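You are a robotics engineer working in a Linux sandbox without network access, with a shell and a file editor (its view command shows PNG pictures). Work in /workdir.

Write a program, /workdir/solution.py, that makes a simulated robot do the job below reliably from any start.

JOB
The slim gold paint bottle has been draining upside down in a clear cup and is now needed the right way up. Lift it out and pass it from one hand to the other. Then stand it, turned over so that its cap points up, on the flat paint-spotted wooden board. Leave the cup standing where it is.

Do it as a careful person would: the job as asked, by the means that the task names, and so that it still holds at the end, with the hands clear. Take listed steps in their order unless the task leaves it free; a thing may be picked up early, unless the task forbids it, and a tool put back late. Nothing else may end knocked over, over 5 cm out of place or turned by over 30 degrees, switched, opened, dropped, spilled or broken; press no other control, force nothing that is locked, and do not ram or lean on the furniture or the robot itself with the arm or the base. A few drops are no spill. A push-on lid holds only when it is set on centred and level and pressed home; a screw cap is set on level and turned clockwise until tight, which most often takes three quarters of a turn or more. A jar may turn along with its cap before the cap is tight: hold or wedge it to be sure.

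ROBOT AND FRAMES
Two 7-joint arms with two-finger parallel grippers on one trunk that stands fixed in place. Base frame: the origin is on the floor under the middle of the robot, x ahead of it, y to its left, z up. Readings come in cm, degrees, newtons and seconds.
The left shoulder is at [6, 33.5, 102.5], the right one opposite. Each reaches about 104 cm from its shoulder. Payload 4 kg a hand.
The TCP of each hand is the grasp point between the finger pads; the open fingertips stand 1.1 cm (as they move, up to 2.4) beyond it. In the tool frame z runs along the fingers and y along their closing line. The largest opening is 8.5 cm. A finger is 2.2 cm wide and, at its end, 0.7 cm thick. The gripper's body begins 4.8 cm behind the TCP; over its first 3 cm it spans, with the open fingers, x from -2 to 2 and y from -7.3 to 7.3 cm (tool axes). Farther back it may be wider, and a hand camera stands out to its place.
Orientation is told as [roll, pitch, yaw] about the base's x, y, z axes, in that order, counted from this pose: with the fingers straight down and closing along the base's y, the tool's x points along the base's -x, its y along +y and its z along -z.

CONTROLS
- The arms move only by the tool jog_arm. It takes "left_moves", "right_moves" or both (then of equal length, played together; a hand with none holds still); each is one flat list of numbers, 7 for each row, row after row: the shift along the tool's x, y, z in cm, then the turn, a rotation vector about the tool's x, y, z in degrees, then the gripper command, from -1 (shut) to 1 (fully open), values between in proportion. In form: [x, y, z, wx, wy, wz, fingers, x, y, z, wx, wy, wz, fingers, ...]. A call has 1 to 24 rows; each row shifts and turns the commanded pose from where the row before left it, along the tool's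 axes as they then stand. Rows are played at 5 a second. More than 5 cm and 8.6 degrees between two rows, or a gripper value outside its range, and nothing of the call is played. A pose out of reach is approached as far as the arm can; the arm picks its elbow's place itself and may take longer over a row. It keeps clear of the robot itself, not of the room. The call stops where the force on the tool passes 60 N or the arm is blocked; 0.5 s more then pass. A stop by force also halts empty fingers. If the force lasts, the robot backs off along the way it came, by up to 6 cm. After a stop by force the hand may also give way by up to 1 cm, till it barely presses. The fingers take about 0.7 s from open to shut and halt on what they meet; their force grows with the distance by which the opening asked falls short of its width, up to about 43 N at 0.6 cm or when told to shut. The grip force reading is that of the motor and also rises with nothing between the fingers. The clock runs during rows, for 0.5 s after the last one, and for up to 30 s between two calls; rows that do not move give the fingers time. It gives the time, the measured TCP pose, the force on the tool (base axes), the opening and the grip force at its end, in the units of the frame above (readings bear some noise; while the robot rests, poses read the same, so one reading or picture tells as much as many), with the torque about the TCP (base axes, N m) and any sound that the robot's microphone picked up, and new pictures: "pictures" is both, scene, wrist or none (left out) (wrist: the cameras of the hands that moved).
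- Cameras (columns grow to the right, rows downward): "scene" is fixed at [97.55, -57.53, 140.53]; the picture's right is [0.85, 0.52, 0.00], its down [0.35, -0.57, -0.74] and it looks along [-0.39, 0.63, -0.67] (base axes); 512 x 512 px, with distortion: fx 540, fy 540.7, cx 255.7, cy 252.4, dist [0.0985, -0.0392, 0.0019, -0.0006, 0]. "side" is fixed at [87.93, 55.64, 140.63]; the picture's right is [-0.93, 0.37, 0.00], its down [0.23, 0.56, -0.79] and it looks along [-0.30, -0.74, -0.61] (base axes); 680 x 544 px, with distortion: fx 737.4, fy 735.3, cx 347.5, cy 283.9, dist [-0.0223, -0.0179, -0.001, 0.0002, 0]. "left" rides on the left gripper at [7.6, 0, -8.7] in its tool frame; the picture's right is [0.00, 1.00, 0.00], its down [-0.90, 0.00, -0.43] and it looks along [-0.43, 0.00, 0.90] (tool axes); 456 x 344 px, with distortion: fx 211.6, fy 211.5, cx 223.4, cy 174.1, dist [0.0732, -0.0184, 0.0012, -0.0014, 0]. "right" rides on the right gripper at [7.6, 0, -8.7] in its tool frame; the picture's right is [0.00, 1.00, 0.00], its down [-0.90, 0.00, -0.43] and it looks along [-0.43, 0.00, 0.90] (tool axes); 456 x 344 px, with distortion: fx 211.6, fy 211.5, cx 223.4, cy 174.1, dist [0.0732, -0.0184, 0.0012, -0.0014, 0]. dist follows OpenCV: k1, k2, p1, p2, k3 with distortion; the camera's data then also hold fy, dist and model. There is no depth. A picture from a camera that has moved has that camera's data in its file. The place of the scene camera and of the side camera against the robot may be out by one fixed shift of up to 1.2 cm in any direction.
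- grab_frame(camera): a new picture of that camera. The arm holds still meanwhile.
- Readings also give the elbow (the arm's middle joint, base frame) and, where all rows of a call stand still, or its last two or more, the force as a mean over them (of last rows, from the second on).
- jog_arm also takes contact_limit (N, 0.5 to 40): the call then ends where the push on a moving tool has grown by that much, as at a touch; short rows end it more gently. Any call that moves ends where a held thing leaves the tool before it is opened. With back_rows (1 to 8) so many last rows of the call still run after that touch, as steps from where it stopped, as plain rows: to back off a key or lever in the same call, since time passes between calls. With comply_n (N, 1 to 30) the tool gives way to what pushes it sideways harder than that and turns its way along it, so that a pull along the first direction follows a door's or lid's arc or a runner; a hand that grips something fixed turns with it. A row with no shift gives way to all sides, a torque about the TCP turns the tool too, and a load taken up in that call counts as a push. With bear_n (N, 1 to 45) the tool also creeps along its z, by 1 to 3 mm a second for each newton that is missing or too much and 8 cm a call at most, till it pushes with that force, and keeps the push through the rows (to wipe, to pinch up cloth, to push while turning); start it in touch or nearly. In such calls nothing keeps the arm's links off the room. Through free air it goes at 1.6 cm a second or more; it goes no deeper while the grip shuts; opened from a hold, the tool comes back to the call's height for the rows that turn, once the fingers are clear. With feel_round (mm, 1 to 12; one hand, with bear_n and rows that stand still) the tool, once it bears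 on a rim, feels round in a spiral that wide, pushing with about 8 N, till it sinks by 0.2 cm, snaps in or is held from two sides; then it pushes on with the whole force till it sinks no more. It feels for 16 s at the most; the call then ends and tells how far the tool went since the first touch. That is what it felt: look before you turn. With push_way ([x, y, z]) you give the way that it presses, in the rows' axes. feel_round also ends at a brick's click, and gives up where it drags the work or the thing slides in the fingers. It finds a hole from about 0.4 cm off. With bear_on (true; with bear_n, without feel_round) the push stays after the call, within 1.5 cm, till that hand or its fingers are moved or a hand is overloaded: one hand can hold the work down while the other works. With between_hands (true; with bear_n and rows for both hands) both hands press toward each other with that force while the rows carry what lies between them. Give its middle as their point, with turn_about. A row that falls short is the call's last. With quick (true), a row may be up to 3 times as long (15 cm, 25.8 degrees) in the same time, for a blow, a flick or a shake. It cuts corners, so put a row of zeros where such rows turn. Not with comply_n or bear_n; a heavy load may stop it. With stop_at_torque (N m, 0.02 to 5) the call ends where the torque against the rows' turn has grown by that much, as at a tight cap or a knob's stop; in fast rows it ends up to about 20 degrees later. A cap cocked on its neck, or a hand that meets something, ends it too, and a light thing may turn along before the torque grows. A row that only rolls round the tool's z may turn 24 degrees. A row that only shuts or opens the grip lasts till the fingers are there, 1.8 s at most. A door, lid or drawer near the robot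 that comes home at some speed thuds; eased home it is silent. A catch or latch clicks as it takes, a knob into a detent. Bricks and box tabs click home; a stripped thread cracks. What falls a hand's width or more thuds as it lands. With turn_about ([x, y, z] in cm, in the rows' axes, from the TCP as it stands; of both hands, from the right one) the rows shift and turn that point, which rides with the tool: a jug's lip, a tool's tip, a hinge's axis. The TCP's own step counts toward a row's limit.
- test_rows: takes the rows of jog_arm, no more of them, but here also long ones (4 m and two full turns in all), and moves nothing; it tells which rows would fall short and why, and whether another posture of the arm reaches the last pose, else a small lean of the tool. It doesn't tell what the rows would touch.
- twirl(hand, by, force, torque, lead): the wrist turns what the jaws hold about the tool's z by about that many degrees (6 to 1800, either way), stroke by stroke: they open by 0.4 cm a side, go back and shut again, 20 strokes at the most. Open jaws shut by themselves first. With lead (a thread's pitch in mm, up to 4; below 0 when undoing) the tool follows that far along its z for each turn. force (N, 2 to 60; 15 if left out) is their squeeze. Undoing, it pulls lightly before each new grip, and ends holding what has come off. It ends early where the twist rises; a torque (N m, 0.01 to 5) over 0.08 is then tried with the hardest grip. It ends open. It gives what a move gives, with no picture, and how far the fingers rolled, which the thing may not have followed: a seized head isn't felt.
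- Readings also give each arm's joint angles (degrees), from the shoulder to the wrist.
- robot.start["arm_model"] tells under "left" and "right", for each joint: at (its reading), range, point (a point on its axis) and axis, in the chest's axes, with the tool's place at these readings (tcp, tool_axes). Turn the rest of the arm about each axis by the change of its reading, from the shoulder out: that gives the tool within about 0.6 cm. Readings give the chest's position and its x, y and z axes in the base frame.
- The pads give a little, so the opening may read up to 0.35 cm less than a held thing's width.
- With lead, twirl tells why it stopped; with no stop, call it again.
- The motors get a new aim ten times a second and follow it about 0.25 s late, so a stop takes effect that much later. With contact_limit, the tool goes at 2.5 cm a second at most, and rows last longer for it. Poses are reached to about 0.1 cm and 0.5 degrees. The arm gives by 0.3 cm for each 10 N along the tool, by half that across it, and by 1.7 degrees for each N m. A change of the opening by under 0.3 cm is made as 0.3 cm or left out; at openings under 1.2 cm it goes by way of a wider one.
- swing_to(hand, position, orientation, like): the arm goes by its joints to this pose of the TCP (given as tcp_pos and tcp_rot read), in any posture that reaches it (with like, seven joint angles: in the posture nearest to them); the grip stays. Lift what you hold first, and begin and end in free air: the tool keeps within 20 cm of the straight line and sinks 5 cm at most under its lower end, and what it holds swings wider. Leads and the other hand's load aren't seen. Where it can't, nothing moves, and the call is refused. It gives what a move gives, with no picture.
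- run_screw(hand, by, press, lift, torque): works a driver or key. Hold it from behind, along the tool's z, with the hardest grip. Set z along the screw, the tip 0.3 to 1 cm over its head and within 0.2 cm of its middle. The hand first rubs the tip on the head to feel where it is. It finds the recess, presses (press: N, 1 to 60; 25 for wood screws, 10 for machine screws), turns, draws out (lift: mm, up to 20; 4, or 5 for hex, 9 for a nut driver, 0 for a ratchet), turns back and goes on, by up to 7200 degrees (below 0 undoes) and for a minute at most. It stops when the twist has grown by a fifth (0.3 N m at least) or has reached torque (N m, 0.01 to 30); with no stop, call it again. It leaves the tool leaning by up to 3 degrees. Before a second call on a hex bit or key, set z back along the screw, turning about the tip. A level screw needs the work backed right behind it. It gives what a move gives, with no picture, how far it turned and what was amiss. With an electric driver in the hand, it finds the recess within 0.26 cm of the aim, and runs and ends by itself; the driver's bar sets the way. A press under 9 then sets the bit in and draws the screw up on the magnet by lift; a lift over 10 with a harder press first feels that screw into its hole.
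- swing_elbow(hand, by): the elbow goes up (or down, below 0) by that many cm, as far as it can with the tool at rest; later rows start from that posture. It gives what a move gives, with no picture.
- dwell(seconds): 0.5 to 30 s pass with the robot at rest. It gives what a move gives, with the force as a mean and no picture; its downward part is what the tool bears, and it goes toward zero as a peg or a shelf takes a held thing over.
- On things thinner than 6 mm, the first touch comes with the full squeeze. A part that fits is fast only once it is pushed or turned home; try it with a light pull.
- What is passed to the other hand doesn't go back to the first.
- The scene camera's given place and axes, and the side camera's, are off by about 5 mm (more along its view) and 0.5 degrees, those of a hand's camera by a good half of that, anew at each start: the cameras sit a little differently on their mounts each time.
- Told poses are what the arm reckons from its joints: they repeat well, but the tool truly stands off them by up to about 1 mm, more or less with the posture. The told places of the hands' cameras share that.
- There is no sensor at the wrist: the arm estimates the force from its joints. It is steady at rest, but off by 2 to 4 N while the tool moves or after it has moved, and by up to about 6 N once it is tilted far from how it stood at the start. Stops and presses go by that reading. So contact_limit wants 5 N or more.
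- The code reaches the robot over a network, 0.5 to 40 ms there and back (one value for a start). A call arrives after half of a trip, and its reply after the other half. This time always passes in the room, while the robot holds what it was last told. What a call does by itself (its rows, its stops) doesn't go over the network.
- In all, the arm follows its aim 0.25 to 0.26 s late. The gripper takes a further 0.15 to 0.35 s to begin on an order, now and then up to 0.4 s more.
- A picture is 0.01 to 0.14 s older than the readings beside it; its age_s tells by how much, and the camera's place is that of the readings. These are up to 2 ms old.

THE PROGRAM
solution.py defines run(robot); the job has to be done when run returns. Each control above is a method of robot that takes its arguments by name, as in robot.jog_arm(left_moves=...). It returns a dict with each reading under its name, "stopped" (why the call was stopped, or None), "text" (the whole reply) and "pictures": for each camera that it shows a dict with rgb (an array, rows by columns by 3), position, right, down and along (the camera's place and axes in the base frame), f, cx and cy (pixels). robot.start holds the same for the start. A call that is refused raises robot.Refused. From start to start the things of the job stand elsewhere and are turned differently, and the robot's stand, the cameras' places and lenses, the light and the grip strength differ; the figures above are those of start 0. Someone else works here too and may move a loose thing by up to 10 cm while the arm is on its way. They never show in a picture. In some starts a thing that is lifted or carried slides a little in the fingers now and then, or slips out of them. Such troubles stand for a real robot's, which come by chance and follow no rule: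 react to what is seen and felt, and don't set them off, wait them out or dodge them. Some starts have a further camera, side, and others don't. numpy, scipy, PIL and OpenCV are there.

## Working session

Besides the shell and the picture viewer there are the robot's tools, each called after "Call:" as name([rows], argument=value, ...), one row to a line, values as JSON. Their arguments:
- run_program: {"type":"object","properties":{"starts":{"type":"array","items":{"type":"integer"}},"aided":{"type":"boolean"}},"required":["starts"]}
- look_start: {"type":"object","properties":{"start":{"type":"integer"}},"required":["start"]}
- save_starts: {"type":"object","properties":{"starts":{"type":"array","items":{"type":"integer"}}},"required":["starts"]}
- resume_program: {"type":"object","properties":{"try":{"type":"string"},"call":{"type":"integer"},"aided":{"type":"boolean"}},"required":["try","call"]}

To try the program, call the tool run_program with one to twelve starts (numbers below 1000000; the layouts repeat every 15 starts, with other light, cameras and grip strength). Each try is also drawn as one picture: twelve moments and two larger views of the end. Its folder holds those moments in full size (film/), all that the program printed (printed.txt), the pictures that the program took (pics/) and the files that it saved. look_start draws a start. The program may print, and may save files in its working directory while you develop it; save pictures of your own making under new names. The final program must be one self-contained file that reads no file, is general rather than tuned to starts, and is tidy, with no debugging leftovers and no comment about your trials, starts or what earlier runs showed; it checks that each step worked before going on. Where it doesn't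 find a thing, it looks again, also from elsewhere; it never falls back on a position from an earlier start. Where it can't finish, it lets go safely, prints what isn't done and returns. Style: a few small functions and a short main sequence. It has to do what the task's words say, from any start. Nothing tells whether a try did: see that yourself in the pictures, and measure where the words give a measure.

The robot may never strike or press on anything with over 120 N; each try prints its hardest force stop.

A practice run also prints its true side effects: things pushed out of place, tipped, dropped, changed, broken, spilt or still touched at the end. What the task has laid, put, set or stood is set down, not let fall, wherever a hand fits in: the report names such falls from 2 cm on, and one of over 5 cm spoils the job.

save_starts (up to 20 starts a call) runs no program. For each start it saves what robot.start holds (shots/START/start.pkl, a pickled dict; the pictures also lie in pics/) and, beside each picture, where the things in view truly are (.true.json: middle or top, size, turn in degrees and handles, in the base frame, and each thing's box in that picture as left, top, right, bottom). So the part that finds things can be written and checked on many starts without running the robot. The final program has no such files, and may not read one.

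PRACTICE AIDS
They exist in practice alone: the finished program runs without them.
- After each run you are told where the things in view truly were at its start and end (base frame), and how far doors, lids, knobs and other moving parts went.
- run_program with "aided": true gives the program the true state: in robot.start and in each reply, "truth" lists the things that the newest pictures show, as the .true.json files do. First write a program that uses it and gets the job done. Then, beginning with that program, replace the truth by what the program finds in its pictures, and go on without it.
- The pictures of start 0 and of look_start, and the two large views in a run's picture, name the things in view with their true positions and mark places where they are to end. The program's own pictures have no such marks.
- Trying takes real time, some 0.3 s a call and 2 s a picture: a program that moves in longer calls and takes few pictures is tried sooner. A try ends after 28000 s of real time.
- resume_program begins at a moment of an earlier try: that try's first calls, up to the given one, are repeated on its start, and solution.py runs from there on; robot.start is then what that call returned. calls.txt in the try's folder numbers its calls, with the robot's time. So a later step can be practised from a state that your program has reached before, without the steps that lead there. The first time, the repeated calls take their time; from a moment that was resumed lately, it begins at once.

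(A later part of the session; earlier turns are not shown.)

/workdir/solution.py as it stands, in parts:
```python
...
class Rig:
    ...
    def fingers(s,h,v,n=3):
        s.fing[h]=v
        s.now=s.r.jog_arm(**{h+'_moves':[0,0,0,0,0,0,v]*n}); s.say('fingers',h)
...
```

View /workdir/v.png

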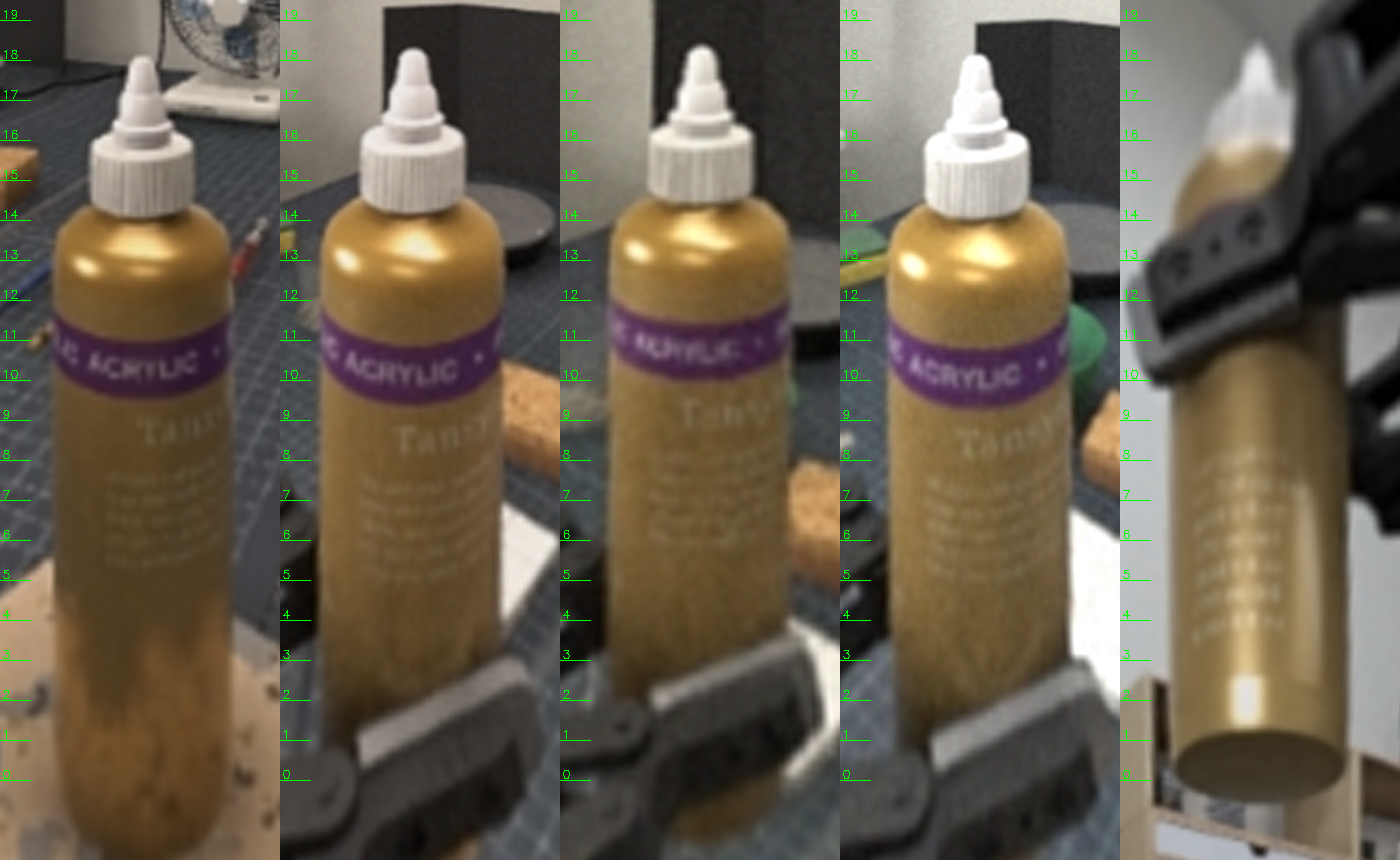

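View /workdir/v2.png

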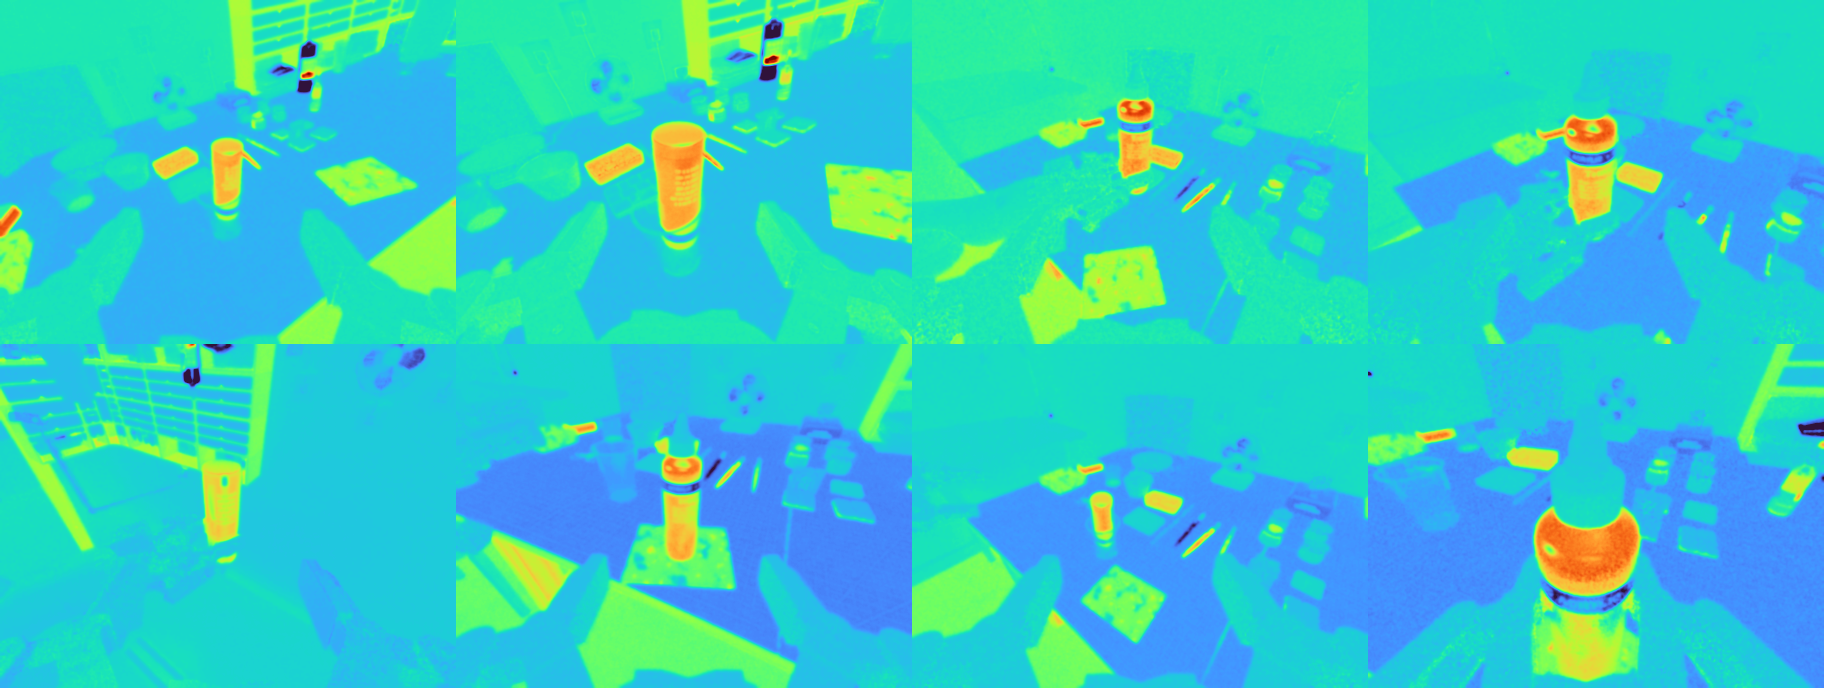

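```bash
cd /workdir; cat > dev/vision.py <<'E'
import cv2
import numpy as np
from scipy.ndimage import map_coordinates

TABLE = 76.0
RADIUS, LENGTH = 2.2, 18.1
BOARD_SIZE, BOARD_TOP = np.array([14.0, 11.0]), TABLE + 0.6
UP = np.array([0.0, 0.0, 1.0])
OUTLINE = np.array([(0.05, 2.15, slope) for slope in (-70, -50, -35, -20)]
                   + [(s, RADIUS, 0) for s in (*np.linspace(0.8, 9.8, 11), 12.5, 13.1)]
                   + [(13.75, 2.05, 25), (14.2, 1.7, 50)])
BAND = (10.6, 12.0)


def unit(v):
    return v / np.linalg.norm(v, axis=-1, keepdims=True)


def heading(degrees):
    angle = np.radians(degrees)
    return np.stack([np.cos(angle), np.sin(angle), 0 * angle], axis=-1)


def make_view(picture):
    log = np.log(cv2.GaussianBlur(picture["rgb"].astype(np.float32), (0, 0), 0.8) + 12)
    return dict(picture, yellow=(log[..., 0] + log[..., 1]) / 2 - log[..., 2])


def project(view, points):
    ray = points - view["position"]
    depth = ray @ view["along"]
    x, y = (ray @ view[way] / np.maximum(depth, 1e-3) for way in ("right", "down"))
    k1, k2, p1, p2, k3 = view.get("dist", np.zeros(5))
    r = np.minimum(x * x + y * y, 2.5)
    gain = 1 + r * (k1 + r * (k2 + r * k3))
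    column = view["f"] * (x * gain + 2 * p1 * x * y + p2 * (r + 2 * x * x)) + view["cx"]
    row = view.get("fy", view["f"]) * (y * gain + p1 * (r + 2 * y * y) + 2 * p2 * x * y) + view["cy"]
    return row, column


def contrast(view, points, outward, gap):
    gap = np.maximum(gap, 1.2 / view["f"] * np.linalg.norm(points - view["position"], axis=-1, keepdims=True))
    inner, outer = (map_coordinates(view["yellow"], project(view, points + side * gap * outward), order=1, cval=np.nan)
                    for side in (-1, 1))
    return np.nan_to_num(np.tanh((inner - outer) / 0.7))


def bottle_edges(poses, eye):
    base, axis = poses[:, None, :3], unit(poses[:, None, 3:])
    height = np.sum((eye - base) * axis, axis=-1, keepdims=True)
    front = eye - base - height * axis
    distance = np.linalg.norm(front, axis=-1, keepdims=True) + 1e-6
    front = front / distance
    side = np.cross(axis, front)
    s, r, slope = OUTLINE.T[..., None]
    slope = np.radians(slope)
    cos = np.clip((r - np.tan(slope) * (height - s)) / distance, -1, 1)
    points, outward = [], []
    for sign in (-1, 1):
        radial = cos * front + sign * np.sqrt(1 - cos ** 2) * side
        points.append(base + s * axis + r * radial)
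        outward.append(np.cos(slope) * radial + np.sin(slope) * axis)
    around = np.linspace(-0.8, 0.8, 4)[:, None]
    for s, sign in zip(BAND, (1, -1)):
        points.append(base + s * axis + RADIUS * (np.cos(around) * front + np.sin(around) * side))
        outward.append(0.7 * sign * axis + 0 * around)
    return np.concatenate(points, axis=1), np.concatenate(outward, axis=1)


def board_edges(poses, eye):
    t, one = np.linspace(-0.85, 0.85, 8), np.ones(8)
    u, v = np.r_[t, t, one, -one][:, None], np.r_[one, -one, t, t][:, None]
    long, short = heading(poses[:, 2:]), heading(poses[:, 2:] + 90)
    middle = np.c_[poses[:, :2], np.full(len(poses), BOARD_TOP)][:, None]
    return middle + u * long * BOARD_SIZE[0] / 2 + v * short * BOARD_SIZE[1] / 2, np.trunc(u) * long + np.trunc(v) * short


def match(views, edges, poses, gap):
    return np.array([contrast(view, *edges(poses, view["position"]), gap).mean(axis=1) for view in views])


def refine(views, edges, guess, spread):
    rng = np.random.default_rng(0)
    mean, cov = guess, np.diag(np.square(spread))
    for gap in np.geomspace(1.0, 0.2, 14):
        poses = rng.multivariate_normal(mean, cov, 400)
        best = poses[np.argsort(match(views, edges, poses, gap).sum(axis=0))[-40:]]
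        cov = 0.8 * (best - mean).T @ (best - mean) / len(best) + 0.2 * cov
        mean = best.mean(axis=0)
    return mean, match(views, edges, mean[None], 0.4)[:, 0]


def table_spots(step):
    x, y = np.meshgrid(np.arange(52, 102, step), np.arange(-50, 45, step))
    return np.c_[x.ravel(), y.ravel(), np.full(x.size, TABLE)]


def search_bottle(views):
    spots = table_spots(1.5)
    rests = [(LENGTH * UP, -UP), (0.3 * UP, UP)] + [(RADIUS * UP - 7 * way, way) for way in heading(np.arange(0, 360, 15))]
    groups = [np.c_[spots + offset, np.tile(axis, (len(spots), 1))] for offset, axis in rests]
    scores = np.concatenate([match(views, bottle_edges, poses, 1.1).sum(axis=0) for poses in groups])
    return np.concatenate(groups)[np.argmax(scores)], scores.max()


def search_board(views):
    spots = table_spots(1.5)[:, :2]
    groups = [np.c_[spots, np.full(len(spots), yaw)] for yaw in range(0, 180, 15)]
    scores = np.concatenate([match(views, board_edges, poses, 1.3).sum(axis=0) for poses in groups])
    return np.concatenate(groups)[np.argmax(scores)], scores.max()
E
cat > dev/t1.py <<'E'
import sys,glob,pickle,json,time; sys.path.insert(0,'/workdir/dev')
from vision import *
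np.set_printoptions(precision=2,suppress=True,linewidth=200)
for i in range(20):
    s=pickle.load(open(f'shots/{i}/start.pkl','rb')); th={t['name']:t for t in json.load(open(f'shots/{i}/pics/000_scene.true.json'))['things']}
    o=''
    for cams in (['scene'],['scene','left','right']):
        V=[make_view(s['pictures'][c]) for c in cams]; t=time.time()
        p,sc=search_bottle(V); b,sb=search_board(V)
        o+=' | %s %s %.2f  brd %s %.2f'%(p[:3]+7.75*p[3:]-th['gold paint bottle']['centre'],p[5],sc,b[:2]-th['drying board']['centre'][:2],sb)
    print(i,o,'%.1fs'%(time.time()-t))
E
python3 dev/t1.py
```

```text
0  | [-3.51 14.98 -8.2 ] 0.0 0.46  brd [-0.5 -0.5] 0.43 | [-0.7   0.7  -0.05] -1.0 0.65  brd [-0.5 -0.5] 1.12 2.2s
1  | [-3.2  -5.3  -2.35] 1.0 0.50  brd [-1.3 -0.4] 0.40 | [-4.33 -9.15 -8.2 ] 0.0 0.50  brd [-1.3 -0.4] 0.73 1.9s
2  | [-1.7  -3.3  -2.35] 1.0 0.53  brd [1.6 0.5] 0.41 | [-0.2  -0.3  -0.05] -1.0 0.95  brd [0.1 0.5] 0.94 2.3s
3  | [-1.2  -2.8  -2.35] 1.0 0.53  brd [1.7 0.4] 0.37 | [ 0.3   0.2  -0.05] -1.0 0.84  brd [0.2 0.4] 0.97 2.3s
4  | [-0.2  -0.3  -0.05] -1.0 0.43  brd [ 1.5 -0.7] 0.39 | [-0.2  -0.3  -0.05] -1.0 0.74  brd [0.  0.8] 0.91 2.3s
5  | [-13.35   7.57  -8.2 ] 0.0 0.39  brd [-0.5 -0.3] 0.42 | [-21.7    3.45  -8.2 ] 0.0 0.49  brd [-0.5 -0.3] 0.91 2.2s
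6  | [-2.2  -3.3  -2.35] 1.0 0.49  brd [0.9 1. ] 0.39 | [-0.7  -0.3  -0.05] -1.0 0.82  brd [-0.6 -0.5] 0.89 2.4s
7  | [-7.73 -8.83 -8.2 ] 0.0 0.47  brd [ 0.  -0.5] 0.40 | [ 0.3   0.7  -0.05] -1.0 0.55  brd [ 0.  -0.5] 0.85 2.3s
8  | [ 0.3   1.2  -0.05] -1.0 0.51  brd [0.  1.1] 0.28 | [-1.2  -0.3  -0.05] -1.0 1.00  brd [ 0.  -0.4] 0.73 2.4s
9  | [-2.51 15.88 -8.2 ] 0.0 0.44  brd [-1.  -0.7] 0.44 | [ 0.3   0.1  -0.05] -1.0 0.78  brd [ 0.5 -0.7] 1.08 2.4s
10  | [-0.2  -0.8  -0.05] -1.0 0.46  brd [-0.1  0.1] 0.37 | [-0.2  -0.8  -0.05] -1.0 0.71  brd [-0.1  0.1] 1.09 2.5s
11  | [-0.2  -0.3  -0.05] -1.0 0.46  brd [-1.4 -0.8] 0.39 | [-0.2  -0.3  -0.05] -1.0 0.85  brd [-1.4 -0.8] 0.83 2.3s
12  | [-2.2  -3.3  -2.35] 1.0 0.50  brd [-0.4  0. ] 0.37 | [-2.2  -3.3  -2.35] 1.0 0.52  brd [-0.4  0. ] 0.75 2.2s
13  | [-8.42 -1.49 -8.2 ] 0.0 0.49  brd [0.  1.3] 0.40 | [-1.7   0.2  -0.05] -1.0 0.89  brd [ 0.  -0.2] 1.05 2.5s
14  | [-0.2  -4.9  -2.35] 1.0 0.50  brd [0.7 0.5] 0.40 | [-0.2  -0.4  -0.05] -1.0 0.84  brd [0.7 0.5] 0.85 2.3s
15  | [ 0.8   0.7  -0.05] -1.0 0.51  brd [1. 1.] 0.43 | [ 0.8   0.7  -0.05] -1.0 0.56  brd [1. 1.] 0.69 2.4s
16  | [ 2.61 -7.58 -8.2 ] 0.0 0.53  brd [0.2 1.1] 0.43 | [-0.2   0.7  -0.05] -1.0 0.57  brd [ 0.2 -0.4] 0.74 2.3s
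17  | [-0.2  -0.4  -0.05] -1.0 0.55  brd [0.1 0.5] 0.40 | [-0.2  -0.4  -0.05] -1.0 0.86  brd [ 0.1 -1. ] 0.89 2.3s
18  | [ 0.3   0.2  -0.05] -1.0 0.48  brd [0.2 0.4] 0.36 | [ 0.3   0.2  -0.05] -1.0 0.94  brd [0.2 0.4] 0.82 2.1s
19  | [-0.2  -0.3  -0.05] -1.0 0.56  brd [ 0.  -0.7] 0.37 | [-0.2  -0.3  -0.05] -1.0 0.84  brd [ 0.  -0.7] 0.94 2.2s
```

```bash
cd /workdir; cat > dev/t2.py <<'E'
import sys,glob,pickle,json,time; sys.path.insert(0,'/workdir/dev')
from vision import *
np.set_printoptions(precision=2,suppress=True,linewidth=200)
rng=np.random.default_rng(1)
res={}
for d in sorted(glob.glob('runs/003_*')):
    for e in pickle.load(open(d+'/log.pkl','rb')):
        if e['tag'] not in ('far','near','lifted','offered','near2','passed','above','end'): continue
        t=e['truth']; c=np.array(t['gold paint bottle']['centre'])
        a=unit(np.array(t['gold paint bottle cap']['centre'])-c) if 'gold paint bottle cap' in t else unit(np.array([.7,1,-8.3]))
        V=[make_view(e['pics'][k]) for k in ('left','right')]
        a0=unit(a+rng.normal(0,0.1,3)); g=np.r_[c-7.75*a0+rng.normal(0,0.7,3),a0]
        t0=time.time(); p,sc=refine(V,bottle_edges,g,[1,1,1,.1,.1,.1]); ax=unit(p[3:])
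        res.setdefault(e['tag'],[]).append(np.r_[p[:3]+7.75*ax-c,np.degrees(np.arccos(min(1,ax@a))),sc,time.time()-t0])
for k,v in res.items():
    v=np.array(v); print(k,'mean',v.mean(0),'\n    maxabs',abs(v[:,:4]).max(0),'min sc',v[:,4:6].min(0),'tilt',np.sort(v[:,3]).round(1))
E
python3 dev/t2.py
```

```text
far mean [0.   0.08 0.24 2.   0.46 0.35 0.09] 
    maxabs [ 0.84  0.44  0.72 13.17] min sc [0.43 0.2 ] tilt [ 0.3  0.6  0.7  0.8  0.8  0.9  1.   1.   1.1  1.5  2.1 13.2]
near mean [-0.03  0.1   0.15  1.12  0.5   0.35  0.09] 
    maxabs [0.44 0.26 0.5  2.4 ] min sc [0.46 0.31] tilt [0.5 0.7 0.7 0.8 0.9 0.9 0.9 0.9 1.1 1.6 1.9 2.4]
lifted mean [0.05 0.02 0.05 1.46 0.36 0.33 0.09] 
    maxabs [0.4  0.38 0.46 3.35] min sc [0.32 0.25] tilt [0.4 0.5 0.6 0.7 0.9 1.2 1.2 1.3 1.6 2.4 3.3 3.4]
offered mean [0.12 0.12 0.02 1.81 0.25 0.46 0.09] 
    maxabs [0.67 0.26 0.33 3.65] min sc [0.18 0.43] tilt [0.5 0.6 0.7 1.  1.3 1.4 1.5 2.3 2.5 2.6 3.4 3.6]
near2 mean [ 0.1   0.13 -0.02  1.48  0.24  0.48  0.09] 
    maxabs [0.46 0.46 0.34 3.59] min sc [0.18 0.43] tilt [0.3 0.3 0.9 1.1 1.2 1.4 1.4 1.4 1.5 2.2 2.5 3.6]
passed mean [-0.03 -0.03  0.03  0.88  0.33  0.37  0.09] 
    maxabs [0.27 0.26 0.31 1.46] min sc [0.31 0.33] tilt [0.1 0.5 0.5 0.6 0.8 0.8 0.9 1.1 1.2 1.3 1.4 1.5]
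above mean [-0.1   0.12 -0.12  3.95  0.23  0.27  0.09] 
    maxabs [0.51 0.42 0.51 8.72] min sc [0.16 0.2 ] tilt [0.3 0.6 0.8 1.  1.3 2.5 3.1 5.2 7.7 7.7 8.5 8.7]
end mean [0.15 0.06 0.01 0.98 0.24 0.55 0.09] 
    maxabs [0.53 0.42 0.33 1.81] min sc [0.12 0.51] tilt [0.4 0.5 0.5 0.5 0.8 0.8 1.1 1.2 1.2 1.3 1.7 1.8]
```

```bash
cd /workdir; cat > main.py <<'E'
"""Lift the gold paint bottle out of its cup, pass it from the left hand to the right and stand it cap up on the board.

Lengths are in cm and angles in degrees. A bottle pose is six numbers: the point MIDDLE cm from its foot, then the
direction from foot to cap. A board pose is x, y and yaw. A hand's axes are the columns of a 3 x 3 matrix.
"""
import itertools

import cv2
import numpy as np
from scipy.ndimage import map_coordinates
from scipy.optimize import least_squares
from scipy.spatial.transform import Rotation

UP = np.array([0.0, 0.0, 1.0])
FINGERS_DOWN = np.diag([-1.0, 1.0, -1.0])
HEADING = {"left": -50, "right": 50}      # each hand points ahead and inward
OPEN, SHUT = 1.0, -1.0

TABLE = 76.0
BOARD_SIZE, BOARD_TOP = (14.0, 11.0), TABLE + 0.6
RADIUS, LENGTH, MIDDLE = 2.2, 18.1, 7.0
BAND = (10.6, 12.0)                       # the purple band's edges, from the foot
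OUTLINE = np.array(                       # the gold body: distance from the foot, radius, slope of the normal
    [(0.05, 2.15, slope) for slope in (-70, -50, -35, -20)]
    + [(s, RADIUS, 0) for s in (*np.linspace(0.8, 9.8, 11), 12.5, 13.1)]
    + [(13.75, 2.05, 25), (14.2, 1.7, 50)])
SEEN = 0.25                               # the outline match from which a thing counts as seen


class Trouble(Exception):
    """A step has not worked."""


# Geometry

def unit(v):
    return v / np.linalg.norm(v, axis=-1, keepdims=True)


def heading(degrees):
    angle = np.radians(degrees)
    return np.stack([np.cos(angle), np.sin(angle), 0 * angle], axis=-1)


def turned(rotation_vector):
    return cv2.Rodrigues(np.asarray(rotation_vector, float))[0]


def level(point, height):
    return np.array([point[0], point[1], height])


def along(bottle, distance):
    """The point on the bottle's axis at this distance from its foot."""
    return bottle[:3] + (distance - MIDDLE) * bottle[3:]


def hand_axes(camera_side, approach, lean):
    """A hand that points along `approach`, across the line `camera_side`, then leans in from that side."""
    approach = unit(approach - (approach @ camera_side) * camera_side)
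    closing = np.cross(approach, camera_side)
    return turned(-np.radians(lean) * closing) @ np.c_[camera_side, closing, approach]


# Seeing: outlines are matched to the steps in how yellow a picture is

def make_view(picture):
    log = np.log(cv2.GaussianBlur(picture["rgb"].astype(np.float32), (0, 0), 0.8) + 12)
    return dict(picture, yellow=(log[..., 0] + log[..., 1]) / 2 - log[..., 2])


def project(view, points):
    ray = points - view["position"]
    depth = np.maximum(ray @ view["along"], 1e-3)
    x, y = ray @ view["right"] / depth, ray @ view["down"] / depth
    k1, k2, p1, p2, k3 = view.get("dist", np.zeros(5))
    r = np.minimum(x * x + y * y, 2.5)
    gain = 1 + r * (k1 + r * (k2 + r * k3))
    column = view["f"] * (x * gain + 2 * p1 * x * y + p2 * (r + 2 * x * x)) + view["cx"]
    row = view.get("fy", view["f"]) * (y * gain + p1 * (r + 2 * y * y) + 2 * p2 * x * y) + view["cy"]
    return row, column


def bottle_edges(poses, eye):
    """For each pose, points where the gold ends as seen from `eye`, and the way out of the gold there."""
    axis = unit(poses[:, None, 3:])
    foot = poses[:, None, :3] - MIDDLE * axis
    height = np.sum((eye - foot) * axis, axis=-1, keepdims=True)
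    offset = eye - foot - height * axis
    distance, front = np.linalg.norm(offset, axis=-1, keepdims=True), unit(offset)
    side = np.cross(axis, front)
    s, radius, slope = OUTLINE[:, :1], OUTLINE[:, 1:2], np.radians(OUTLINE[:, 2:])
    cos = np.clip((radius - np.tan(slope) * (height - s)) / distance, -1, 1)
    around = np.linspace(-0.8, 0.8, 4)[:, None]
    points, outward = [], []
    for sign, band_edge in zip((1, -1), BAND):
        radial = cos * front + sign * np.sqrt(1 - cos ** 2) * side
        points += [foot + s * axis + radius * radial,
                   foot + band_edge * axis + RADIUS * (np.cos(around) * front + np.sin(around) * side)]
        outward += [np.cos(slope) * radial + np.sin(slope) * axis, 0.7 * sign * axis + 0 * around]
    return np.concatenate(points, axis=1), np.concatenate(outward, axis=1)


def board_edges(poses, eye):
    """For each pose, points on the board's rim and the way out there; they are the same for any eye."""
    run, end = np.linspace(-0.85, 0.85, 8), np.ones(8)
    u, v = np.r_[run, run, end, -end][:, None], np.r_[end, -end, run, run][:, None]
    long, short = heading(poses[:, 2:]), heading(poses[:, 2:] + 90)
    middle = np.c_[poses[:, :2], np.full(len(poses), BOARD_TOP)][:, None]
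    rim = middle + (u * long * BOARD_SIZE[0] + v * short * BOARD_SIZE[1]) / 2
    return rim, np.trunc(u) * long + np.trunc(v) * short


def match(view, edges, poses, gap):
    """How much more yellow the picture is `gap` cm inside each pose's outline than outside, from -1 to 1."""
    points, outward = edges(poses, view["position"])
    pixel = np.linalg.norm(points - view["position"], axis=-1, keepdims=True) / view["f"]
    step = np.maximum(gap, 1.2 * pixel) * outward
    inner, outer = (map_coordinates(view["yellow"], project(view, p), order=1, cval=np.nan)
                    for p in (points - step, points + step))
    return np.nan_to_num(np.tanh((inner - outer) / 0.7)).mean(axis=1)


def best_of(views, edges, poses, gap, count):
    scores = sum(match(view, edges, poses, gap) for view in views)
    return poses[np.argsort(-scores)[:count]]


def fit(views, edges, guesses, spread):
    """Improve the guesses along the rows of `spread`; gives the best pose and its match in each view."""
    random, results = np.random.default_rng(0), []
    for mean in guesses:
        covariance = spread.T @ spread
        for gap in np.geomspace(1.0, 0.2, 18):
            best = best_of(views, edges, random.multivariate_normal(mean, covariance, 500), gap, 50)
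            covariance = 0.7 * (best - mean).T @ (best - mean) / len(best) + 0.3 * covariance
            mean = best.mean(axis=0)
        results.append(mean)
    pose = best_of(views, edges, np.array(results), 0.3, 1)
    return pose[0], [match(view, edges, pose, 0.4)[0] for view in views]


def fit_bottle(views, guesses, spread=np.diag([1, 1, 1, 0.1, 0.1, 0.1])):
    pose, scores = fit(views, bottle_edges, guesses, spread)
    return np.r_[pose[:3], unit(pose[3:])], scores


def table_spots():
    return np.array(list(itertools.product(np.arange(52, 102, 1.5), np.arange(-50, 45, 1.5))))


def bottle_guess(views, height, axes):
    """The best place on the table for a bottle with its middle at this height and one of these axes."""
    spots = table_spots()
    groups = (np.c_[spots, np.tile([TABLE + height, *axis], (len(spots), 1))] for axis in axes)
    best = np.concatenate([best_of(views, bottle_edges, poses, 1.1, 1) for poses in groups])
    return best_of(views, bottle_edges, best, 1.1, 1)[0]


def board_guess(views):
    poses = np.array([(*spot, yaw) for spot in table_spots() for yaw in range(0, 180, 15)])
    return best_of(views, board_edges, poses, 1.3, 1)[0]


# The robot

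def forward(model, angles):
    """The TCP in the chest's axes, and the hand's axes, at these joint angles."""
    shift, turn = np.zeros(3), np.eye(3)
    for point, axis, change in zip(model["point"], model["axis"], np.radians(angles - model["at"])):
        joint = turned(axis * change)
        shift, turn = shift + turn @ (point - joint @ point), turn @ joint
    return shift + turn @ model["tcp"], turn @ model["tool_axes"].T


class Rig:
    """The robot, with its last readings and the last order given to each gripper."""

    def __init__(self, robot):
        self.robot, self.now = robot, robot.start
        self.fingers = {"left": OPEN, "right": OPEN}
        self.fixed_cameras = [name for name in ("scene", "side") if name in robot.start["pictures"]]
        self.models = {hand: {key: np.array(value) for key, value in model.items()}
                       for hand, model in robot.start["arm_model"].items()}

    def pose(self, hand):
        turn = Rotation.from_euler("xyz", self.now[hand + "_tcp_rot"], degrees=True).as_matrix()
        return np.array(self.now[hand + "_tcp_pos"]), turn @ FINGERS_DOWN

    def holds(self, hand):
        return self.fingers[hand] == SHUT and abs(self.now[hand + "_gripper_width"] - 2 * RADIUS) < 0.6

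    def look(self, *cameras):
        return [make_view(self.robot.grab_frame(camera=name)["pictures"][name]) for name in cameras]

    def posture(self, hand, position, axes):
        """Joint angles for this pose with the elbow up and room to the joints' limits, or None."""
        model, chest = self.models[hand], np.array(self.now["chest axes"]).T

        def misfit(angles):
            tcp, turn = forward(model, angles)
            return np.r_[self.now["chest position"] + chest @ tcp - position, 20 * (chest @ turn - axes).ravel(),
                         0.004 * (angles[2] + 20), 0.001 * angles[4]]

        limits = [-90, 0, -75, 15, -125, -108, -165], [90, 110, 45, 138, 125, 108, 165]
        best = min((least_squares(misfit, [0, 50, -20, 90, 0, bend, roll], bounds=limits, max_nfev=40)
                    for bend in (-55, 55) for roll in (-90, 90)), key=lambda result: result.cost)
        return best.x if np.linalg.norm(best.fun[:-2]) < 0.2 else None

    def swing(self, hand, position, axes):
        """A long move through free air."""
        angles = self.posture(hand, position, axes)
        if angles is None:
            raise Trouble(f"the {hand} hand cannot reach {position.round()}")
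        turn = Rotation.from_matrix(axes @ FINGERS_DOWN).as_euler("xyz", degrees=True)
        self.now = self.robot.swing_to(hand=hand, position=position.tolist(), orientation=turn.tolist(),
                                       like=angles.tolist())

    def move(self, hand, position, axes=None, step=2.0, **options):
        """A straight move; tells whether it ran to its end."""
        start, start_axes = self.pose(hand)
        turn = np.zeros(3) if axes is None else Rotation.from_matrix(start_axes.T @ axes).as_rotvec()
        count = int(max(np.linalg.norm(position - start) / step, np.degrees(np.linalg.norm(turn)) / 6)) + 1
        rows = np.array([[*(position - start) @ start_axes @ turned(turn * k / count) / count,
                          *np.degrees(turn) / count, self.fingers[hand]] for k in range(count)])
        for first in range(0, count, 24):
            self.now = self.robot.jog_arm(**{hand + "_moves": rows[first:first + 24].ravel().tolist()}, **options)
            if self.now["stopped"]:
                return False
        return True

    def grip(self, hand, order):
        self.fingers[hand] = order
        self.now = self.robot.jog_arm(**{hand + "_moves": [0, 0, 0, 0, 0, 0, order] * 3})

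    def back_off(self, hand, distance):
        position, axes = self.pose(hand)
        self.move(hand, position - distance * axes[:, 2], step=3.0)

    def watch(self, hand, point):
        """Bring the hand's camera to look at this part of the table from the hand's own side."""
        way = heading(HEADING[hand])
        self.swing(hand, level(point - 26 * way, TABLE + 23), hand_axes(UP, way, 15))


# The steps of the job

def check_hold(rig, hand):
    if not rig.holds(hand):
        raise Trouble(f"the bottle is not in the {hand} hand")


def find_bottle(rig):
    """Search the table for the bottle, be it upside down, standing or lying."""
    views = rig.look("left", "right", *rig.fixed_cameras)
    guesses = [bottle_guess(views, LENGTH - MIDDLE, [-UP]), bottle_guess(views, MIDDLE, [UP]),
               bottle_guess(views, RADIUS, heading(np.arange(0, 360, 15)))]
    bottle, scores = fit_bottle(views[:2], guesses * 2)
    if max(scores) < SEEN:
        raise Trouble("the bottle is not to be seen")
    return bottle


def find_board(rig):
    views = rig.look("left", *rig.fixed_cameras)
    board, scores = fit(views[:1], board_edges, [board_guess(views)], np.diag([1, 1, 8]))
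    if scores[0] < SEEN:
        raise Trouble("the board is not to be seen")
    return level(board, BOARD_TOP)


def see_held(rig, hand, held):
    """Measure with the other hand's camera how the bottle sits between the fingers now, in the hand's axes."""
    check_hold(rig, hand)
    position, axes = rig.pose(hand)
    guess = (held.reshape(2, 3) * [1, 0, 1]) @ axes.T + [position, np.zeros(3)]
    spread = np.array([[*1.5 * axes[:, 0], 0, 0, 0], [*1.5 * axes[:, 2], 0, 0, 0],
                       [0, 0, 0, *0.2 * np.cross(axes[:, 1], guess[1])]])
    bottle, scores = fit_bottle(rig.look("right" if hand == "left" else "left"), [guess.ravel()] * 3, spread)
    if scores[0] < SEEN:
        raise Trouble(f"the bottle is not to be seen in the {hand} hand")
    return bottle


def in_hand(rig, hand, bottle):
    position, axes = rig.pose(hand)
    return np.r_[(bottle[:3] - position) @ axes, bottle[3:] @ axes]


def plan_grip(rig, hand, bottle):
    axis = bottle[3:]
    return along(bottle, 3.0), hand_axes(-axis, heading(-40), 12)


def pick_up(rig, hand):
    bottle = find_bottle(rig)
    for _ in range(4):
        position, axes = plan_grip(rig, hand, bottle)
        rig.swing(hand, position - 10 * axes[:, 2], axes)
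        before, bottle = bottle, find_bottle(rig)
        if np.linalg.norm(bottle[:3] - before[:3]) < 2:
            break
    position, axes = plan_grip(rig, hand, bottle)
    rig.move(hand, position, axes, contact_limit=12)
    rig.grip(hand, SHUT)
    check_hold(rig, hand)
    held = in_hand(rig, hand, bottle)
    rig.move(hand, level(position, TABLE + 28))
    check_hold(rig, hand)
    return held


def pass_over(rig, held, place):
    cap_up = np.sign(held[3]) * UP
    axes = hand_axes(cap_up, heading(HEADING["left"]), 0)
    rig.swing("left", level(place, TABLE + 26), axes)
    check_hold(rig, "left")
    rig.move("left", level(place, TABLE + 16))
    for standoff in (10, 0):
        bottle = see_held(rig, "left", held)
        held = in_hand(rig, "left", bottle)
        left_at = MIDDLE - held[:3] @ held[3:]
        axes = hand_axes(bottle[3:], heading(HEADING["right"]), 18)
        position = along(bottle, np.clip(left_at + 6, 9, 12.2))
        rig.move("right", position - standoff * axes[:, 2], axes, **({} if standoff else {"contact_limit": 12}))
    rig.grip("right", SHUT)
    check_hold(rig, "right")
    held = in_hand(rig, "right", bottle)
    rig.grip("left", 0.7)
    rig.back_off("left", 20)
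    return held


def upright_pose(held, foot):
    axes = hand_axes(UP, heading(35), np.degrees(np.arctan2(-held[5], held[3])))
    return foot - axes @ along(held, 0), axes


def stand_on_board(rig, held):
    rig.swing("left", np.array([50.0, 25, TABLE + 25]), hand_axes(UP, heading(HEADING["left"]), 15))
    board = find_board(rig)
    rig.move("right", *upright_pose(held, board + 12 * UP))
    rig.watch("left", board)
    for height in (12, 2.5):
        held = in_hand(rig, "right", see_held(rig, "right", held))
        board = find_board(rig)
        rig.move("right", *upright_pose(held, board + 2.5 * UP))
    rig.move("right", *upright_pose(held, board - 1.5 * UP), step=0.4, contact_limit=6)
    rig.grip("right", 0.7)
    rig.back_off("right", 14)
    print(find_bottle(rig).round(2), board)


def run(robot):
    rig = Rig(robot)
    views = [make_view(picture) for picture in robot.start["pictures"].values()]
    cup = bottle_guess(views, LENGTH - MIDDLE, [-UP])[:3]
    place = cup + [-3, -20, 0]
    rig.watch("left", cup)
    rig.watch("right", place)
    held = pick_up(rig, "left")
    held = pass_over(rig, held, place)
    stand_on_board(rig, held)
E
cat > dev/hooks.py <<'E'


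# ---- development logging ----
_OUT = open('out.txt', 'w')
def _P(*a): print(*a, file=_OUT, flush=True)
np.set_printoptions(precision=2, suppress=True, linewidth=200)
_fit = fit
def fit(views, edges, guesses, spread):
    r = _fit(views, edges, guesses, spread); _P('   fit', edges.__name__, r[0], np.array(r[1])); return r
class _Spy:
    def __init__(s, r): s._r = r; s.start = r.start; s.Refused = r.Refused; s.n = 0
    def __getattr__(s, name):
        f = getattr(s._r, name)
        def g(**kw):
            s.n += 1
            try: n = f(**kw)
            except Exception as e: _P(s.n, name, 'REFUSED', e); raise
            if name == 'grab_frame':
                t = [(x['name'][-5:], x['centre'], x['tilt']) for x in n.get('truth', []) if x['name'].startswith(('gold', 'drying', 'clear drip'))]
                if t: _P('   truth', kw['camera'], t)
                return n
            h = kw.get('hand') or ('left' if 'left_moves' in kw else 'right')
            if h + '_tcp_pos' in n:
                _P(s.n, name[:5], h[0], 't', n['time'], n[h + '_tcp_pos'], 'F', n[h + '_force'], 'w', n[h + '_gripper_width'], n[h + '_gripper_force'],
                   [round(v) for v in n[h + '_joint angles']], 'el', round(n[h + '_elbow'][2]), ('STOP ' + n['stopped'][:130]) if n['stopped'] else '',
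                   [l for l in n['text'].split('\n') if 'sound' in l or 'hear' in l] or '')
            return n
        return g
_run = run
def run(robot): _run(_Spy(robot))
E
cat main.py dev/hooks.py > solution.py; python3 -c "import solution"; rm -f out.txt
```

```text
(no output)
```

Call:
run_program(starts=[13,14], aided=true)

```text
start 13: the program crashed; ended at 35 s after 15 calls; force stops 0; side effects: gold paint is still touched; picture: runs/004_start13/film.png
truly, at the start (base frame, cm): gold paint bottle middle [79.2, 3.8, 86.4], turned -54.0 degrees; drying board middle [71.5, -33.3, 76.3], turned 10.0 degrees; clear drip cup middle [80.0, 5.0, 81.0], turned -90.0 degrees; gold paint bottle cap middle [79.9, 4.8, 78.1], turned -54.0 degrees
truly, at the end (base frame, cm): gold paint bottle middle [79.2, 3.8, 99.0], turned -54.0 degrees; drying board middle [71.5, -33.3, 76.3], turned 10.0 degrees; gold paint bottle cap middle [79.8, 4.8, 90.7], turned -54.0 degrees; clear drip cup middle [80.0, 5.0, 81.0], turned -90.0 degrees; rough plaster cast middle [96.0, 5.0, 76.6], turned -90.0 degrees; stirring rod middle [101.5, -2.5, 76.3], turned 0.0 degrees; blue mop brush middle [102.2, -7.8, 76.4], turned 1.0 degrees; sanding block middle [107.5, 5.5, 77.5], turned -81.0 degrees; yellow stippling brush middle [100.2, -12.4, 76.4], turned -6.0 degrees; grey floor tile middle [93.0, -36.0, 76.4], turned -85.0 degrees; plaster mixing bowl middle [108.0, 17.0, 79.0], turned -90.0 degrees; single doorway tile middle [93.0, -27.5, 78.9], turned -90.0 degrees; red basecoat brush middle [101.5, -18.2, 76.4], turned 5.0 degrees
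solution.py:362: UserWarning: Gimbal lock detected. Setting third angle to zero since it is not possible to uniquely determine all angles.
  held = pass_over(rig, held, place)
Traceback (most recent call last):
  File "solution.py", line 393, in run
    def run(robot): _run(_Spy(robot))
                    ~~~~^^^^^^^^^^^^^
  File "solution.py", line 362, in run
    held = pass_over(rig, held, place)
  File "solution.py", line 316, in pass_over
    rig.swing("left", level(place, TABLE + 26), axes)
    ~~~~~~~~~^^^^^^^^^^^^^^^^^^^^^^^^^^^^^^^^^^^^^^^^
  File "solution.py", line 216, in swing
    self.now = self.robot.swing_to(hand=hand, position=position.tolist(), orientation=turn.tolist(),
               ~~~~~~~~~~~~~~~~~~~^^^^^^^^^^^^^^^^^^^^^^^^^^^^^^^^^^^^^^^^^^^^^^^^^^^^^^^^^^^^^^^^^^
  File "solution.py", line 379, in g
    try: n = f(**kw)
             ~^^^^^^
Refused: it found no way there; nothing moved

start 14: the program crashed; ended at 33 s after 15 calls; force stops 0; side effects: gold paint is still touched; picture: runs/004_start14/film.png
truly, at the start (base frame, cm): gold paint bottle middle [79.2, 8.9, 86.4], turned -54.0 degrees; drying board middle [78.3, -14.5, 76.3], turned 129.0 degrees
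truly, at the end (base frame, cm): gold paint bottle middle [79.1, 8.6, 99.3], turned -54.0 degrees; drying board middle [78.3, -14.5, 76.3], turned 129.0 degrees; gold paint bottle cap middle [79.8, 9.7, 91.0], turned -54.0 degrees; clear drip cup middle [79.9, 10.0, 81.0], turned -89.0 degrees; rough plaster cast middle [96.0, 10.0, 76.6], turned -90.0 degrees; stirring rod middle [101.5, 2.5, 76.3], turned 0.0 degrees; blue mop brush middle [102.2, -2.8, 76.4], turned 1.0 degrees; yellow stippling brush middle [100.2, -7.4, 76.4], turned -6.0 degrees; sanding block middle [107.5, 10.5, 77.5], turned -81.0 degrees; grey floor tile middle [93.0, -31.0, 76.4], turned -85.0 degrees; plaster mixing bowl middle [108.0, 22.0, 79.0], turned -90.0 degrees; single doorway tile middle [93.0, -22.5, 78.9], turned -90.0 degrees; red basecoat brush middle [101.5, -13.2, 76.4], turned 5.0 degrees
solution.py:362: UserWarning: Gimbal lock detected. Setting third angle to zero since it is not possible to uniquely determine all angles.
  held = pass_over(rig, held, place)
Traceback (most recent call last):
  File "solution.py", line 393, in run
    def run(robot): _run(_Spy(robot))
                    ~~~~^^^^^^^^^^^^^
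  File "solution.py", line 362, in run
    held = pass_over(rig, held, place)
  File "solution.py", line 316, in pass_over
    rig.swing("left", level(place, TABLE + 26), axes)
    ~~~~~~~~~^^^^^^^^^^^^^^^^^^^^^^^^^^^^^^^^^^^^^^^^
  File "solution.py", line 216, in swing
    self.now = self.robot.swing_to(hand=hand, position=position.tolist(), orientation=turn.tolist(),
               ~~~~~~~~~~~~~~~~~~~^^^^^^^^^^^^^^^^^^^^^^^^^^^^^^^^^^^^^^^^^^^^^^^^^^^^^^^^^^^^^^^^^^
  File "solution.py", line 379, in g
    try: n = f(**kw)
             ~^^^^^^
Refused: it found no way there; nothing moved
```

```bash
cd /workdir; cut -c1-200 runs/004_start14/out.txt; cat runs/004_start14/calls.txt | cut -c1-260 | tail -4
```

```text
1 swing l t 9.8 [62.26, 28.5, 98.96] F [1.5, 1.1, -0.3] w 8.53 0.1 [-40, 42, -19, 112, 90, -59, -28] el 134  
2 swing r t 16.3 [59.29, -31.41, 98.97] F [0.5, 1.1, 0.5] w 8.53 0.0 [-47, 41, -21, 115, -85, 60, 153] el 134  
   truth left [('ottle', [79.2, 8.9, 86.4], 172), ('board', [78.3, -14.5, 76.3], 0), ('p cup', [80.0, 10.0, 81.0], 0), ('e cap', [79.9, 9.8, 78.1], 172)]
   truth right [('ottle', [79.2, 8.9, 86.4], 172), ('board', [78.3, -14.5, 76.3], 0), ('p cup', [80.0, 10.0, 81.0], 0), ('e cap', [79.9, 9.8, 78.1], 172)]
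   truth scene [('ottle', [79.2, 8.9, 86.4], 172), ('board', [78.3, -14.5, 76.3], 0), ('p cup', [80.0, 10.0, 81.0], 0), ('e cap', [79.9, 9.8, 78.1], 172)]
   truth side [('ottle', [79.2, 8.9, 86.4], 172), ('board', [78.3, -14.5, 76.3], 0), ('p cup', [80.0, 10.0, 81.0], 0), ('e cap', [79.9, 9.8, 78.1], 172)]
   fit bottle_edges [78.85  8.51 87.16  0.08  0.15 -1.12] [0.44 0.31]
7 swing l t 22.3 [70.85, 13.99, 93.43] F [1.5, 1.6, 0.2] w 8.53 0.1 [-13, 51, -20, 113, 41, -54, 9] el 129  
   truth left [('ottle', [79.2, 8.9, 86.4], 172), ('board', [78.3, -14.5, 76.3], 0), ('p cup', [80.0, 10.0, 81.0], 0), ('e cap', [79.9, 9.8, 78.1], 172)]
   truth right [('ottle', [79.2, 8.9, 86.4], 172), ('board', [78.3, -14.5, 76.3], 0), ('p cup', [80.0, 10.0, 81.0], 0), ('e cap', [79.9, 9.8, 78.1], 172)]
   truth scene [('ottle', [79.2, 8.9, 86.4], 172), ('board', [78.3, -14.5, 76.3], 0), ('p cup', [80.0, 10.0, 81.0], 0), ('e cap', [79.9, 9.8, 78.1], 172)]
   truth side [('ottle', [79.2, 8.9, 86.4], 172), ('board', [78.3, -14.5, 76.3], 0), ('p cup', [80.0, 10.0, 81.0], 0), ('e cap', [79.9, 9.8, 78.1], 172)]
   fit bottle_edges [78.9   8.56 87.1   0.1   0.16 -1.29] [0.5  0.31]
12 jog_a l t 29.5 [78.6, 8.1, 91.04] F [2.6, 2.6, 1.0] w 8.53 0.0 [-6, 59, -21, 96, 38, -45, 7] el 125  
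13 jog_a l t 31.4 [78.62, 8.13, 91.07] F [2.5, 2.7, 1.1] w 4.4 22.1 [-6, 59, -21, 96, 38, -45, 7] el 125  
14 jog_a l t 33.3 [78.59, 8.12, 103.97] F [1.9, 3.1, 0.5] w 4.4 22.2 [-9, 45, -27, 95, 43, -31, -4] el 132  
15 swing_to REFUSED it found no way there; nothing moved
11 22.3 s grab_frame
12 29.5 s jog_arm
13 31.4 s jog_arm
14 33.3 s jog_arm
```

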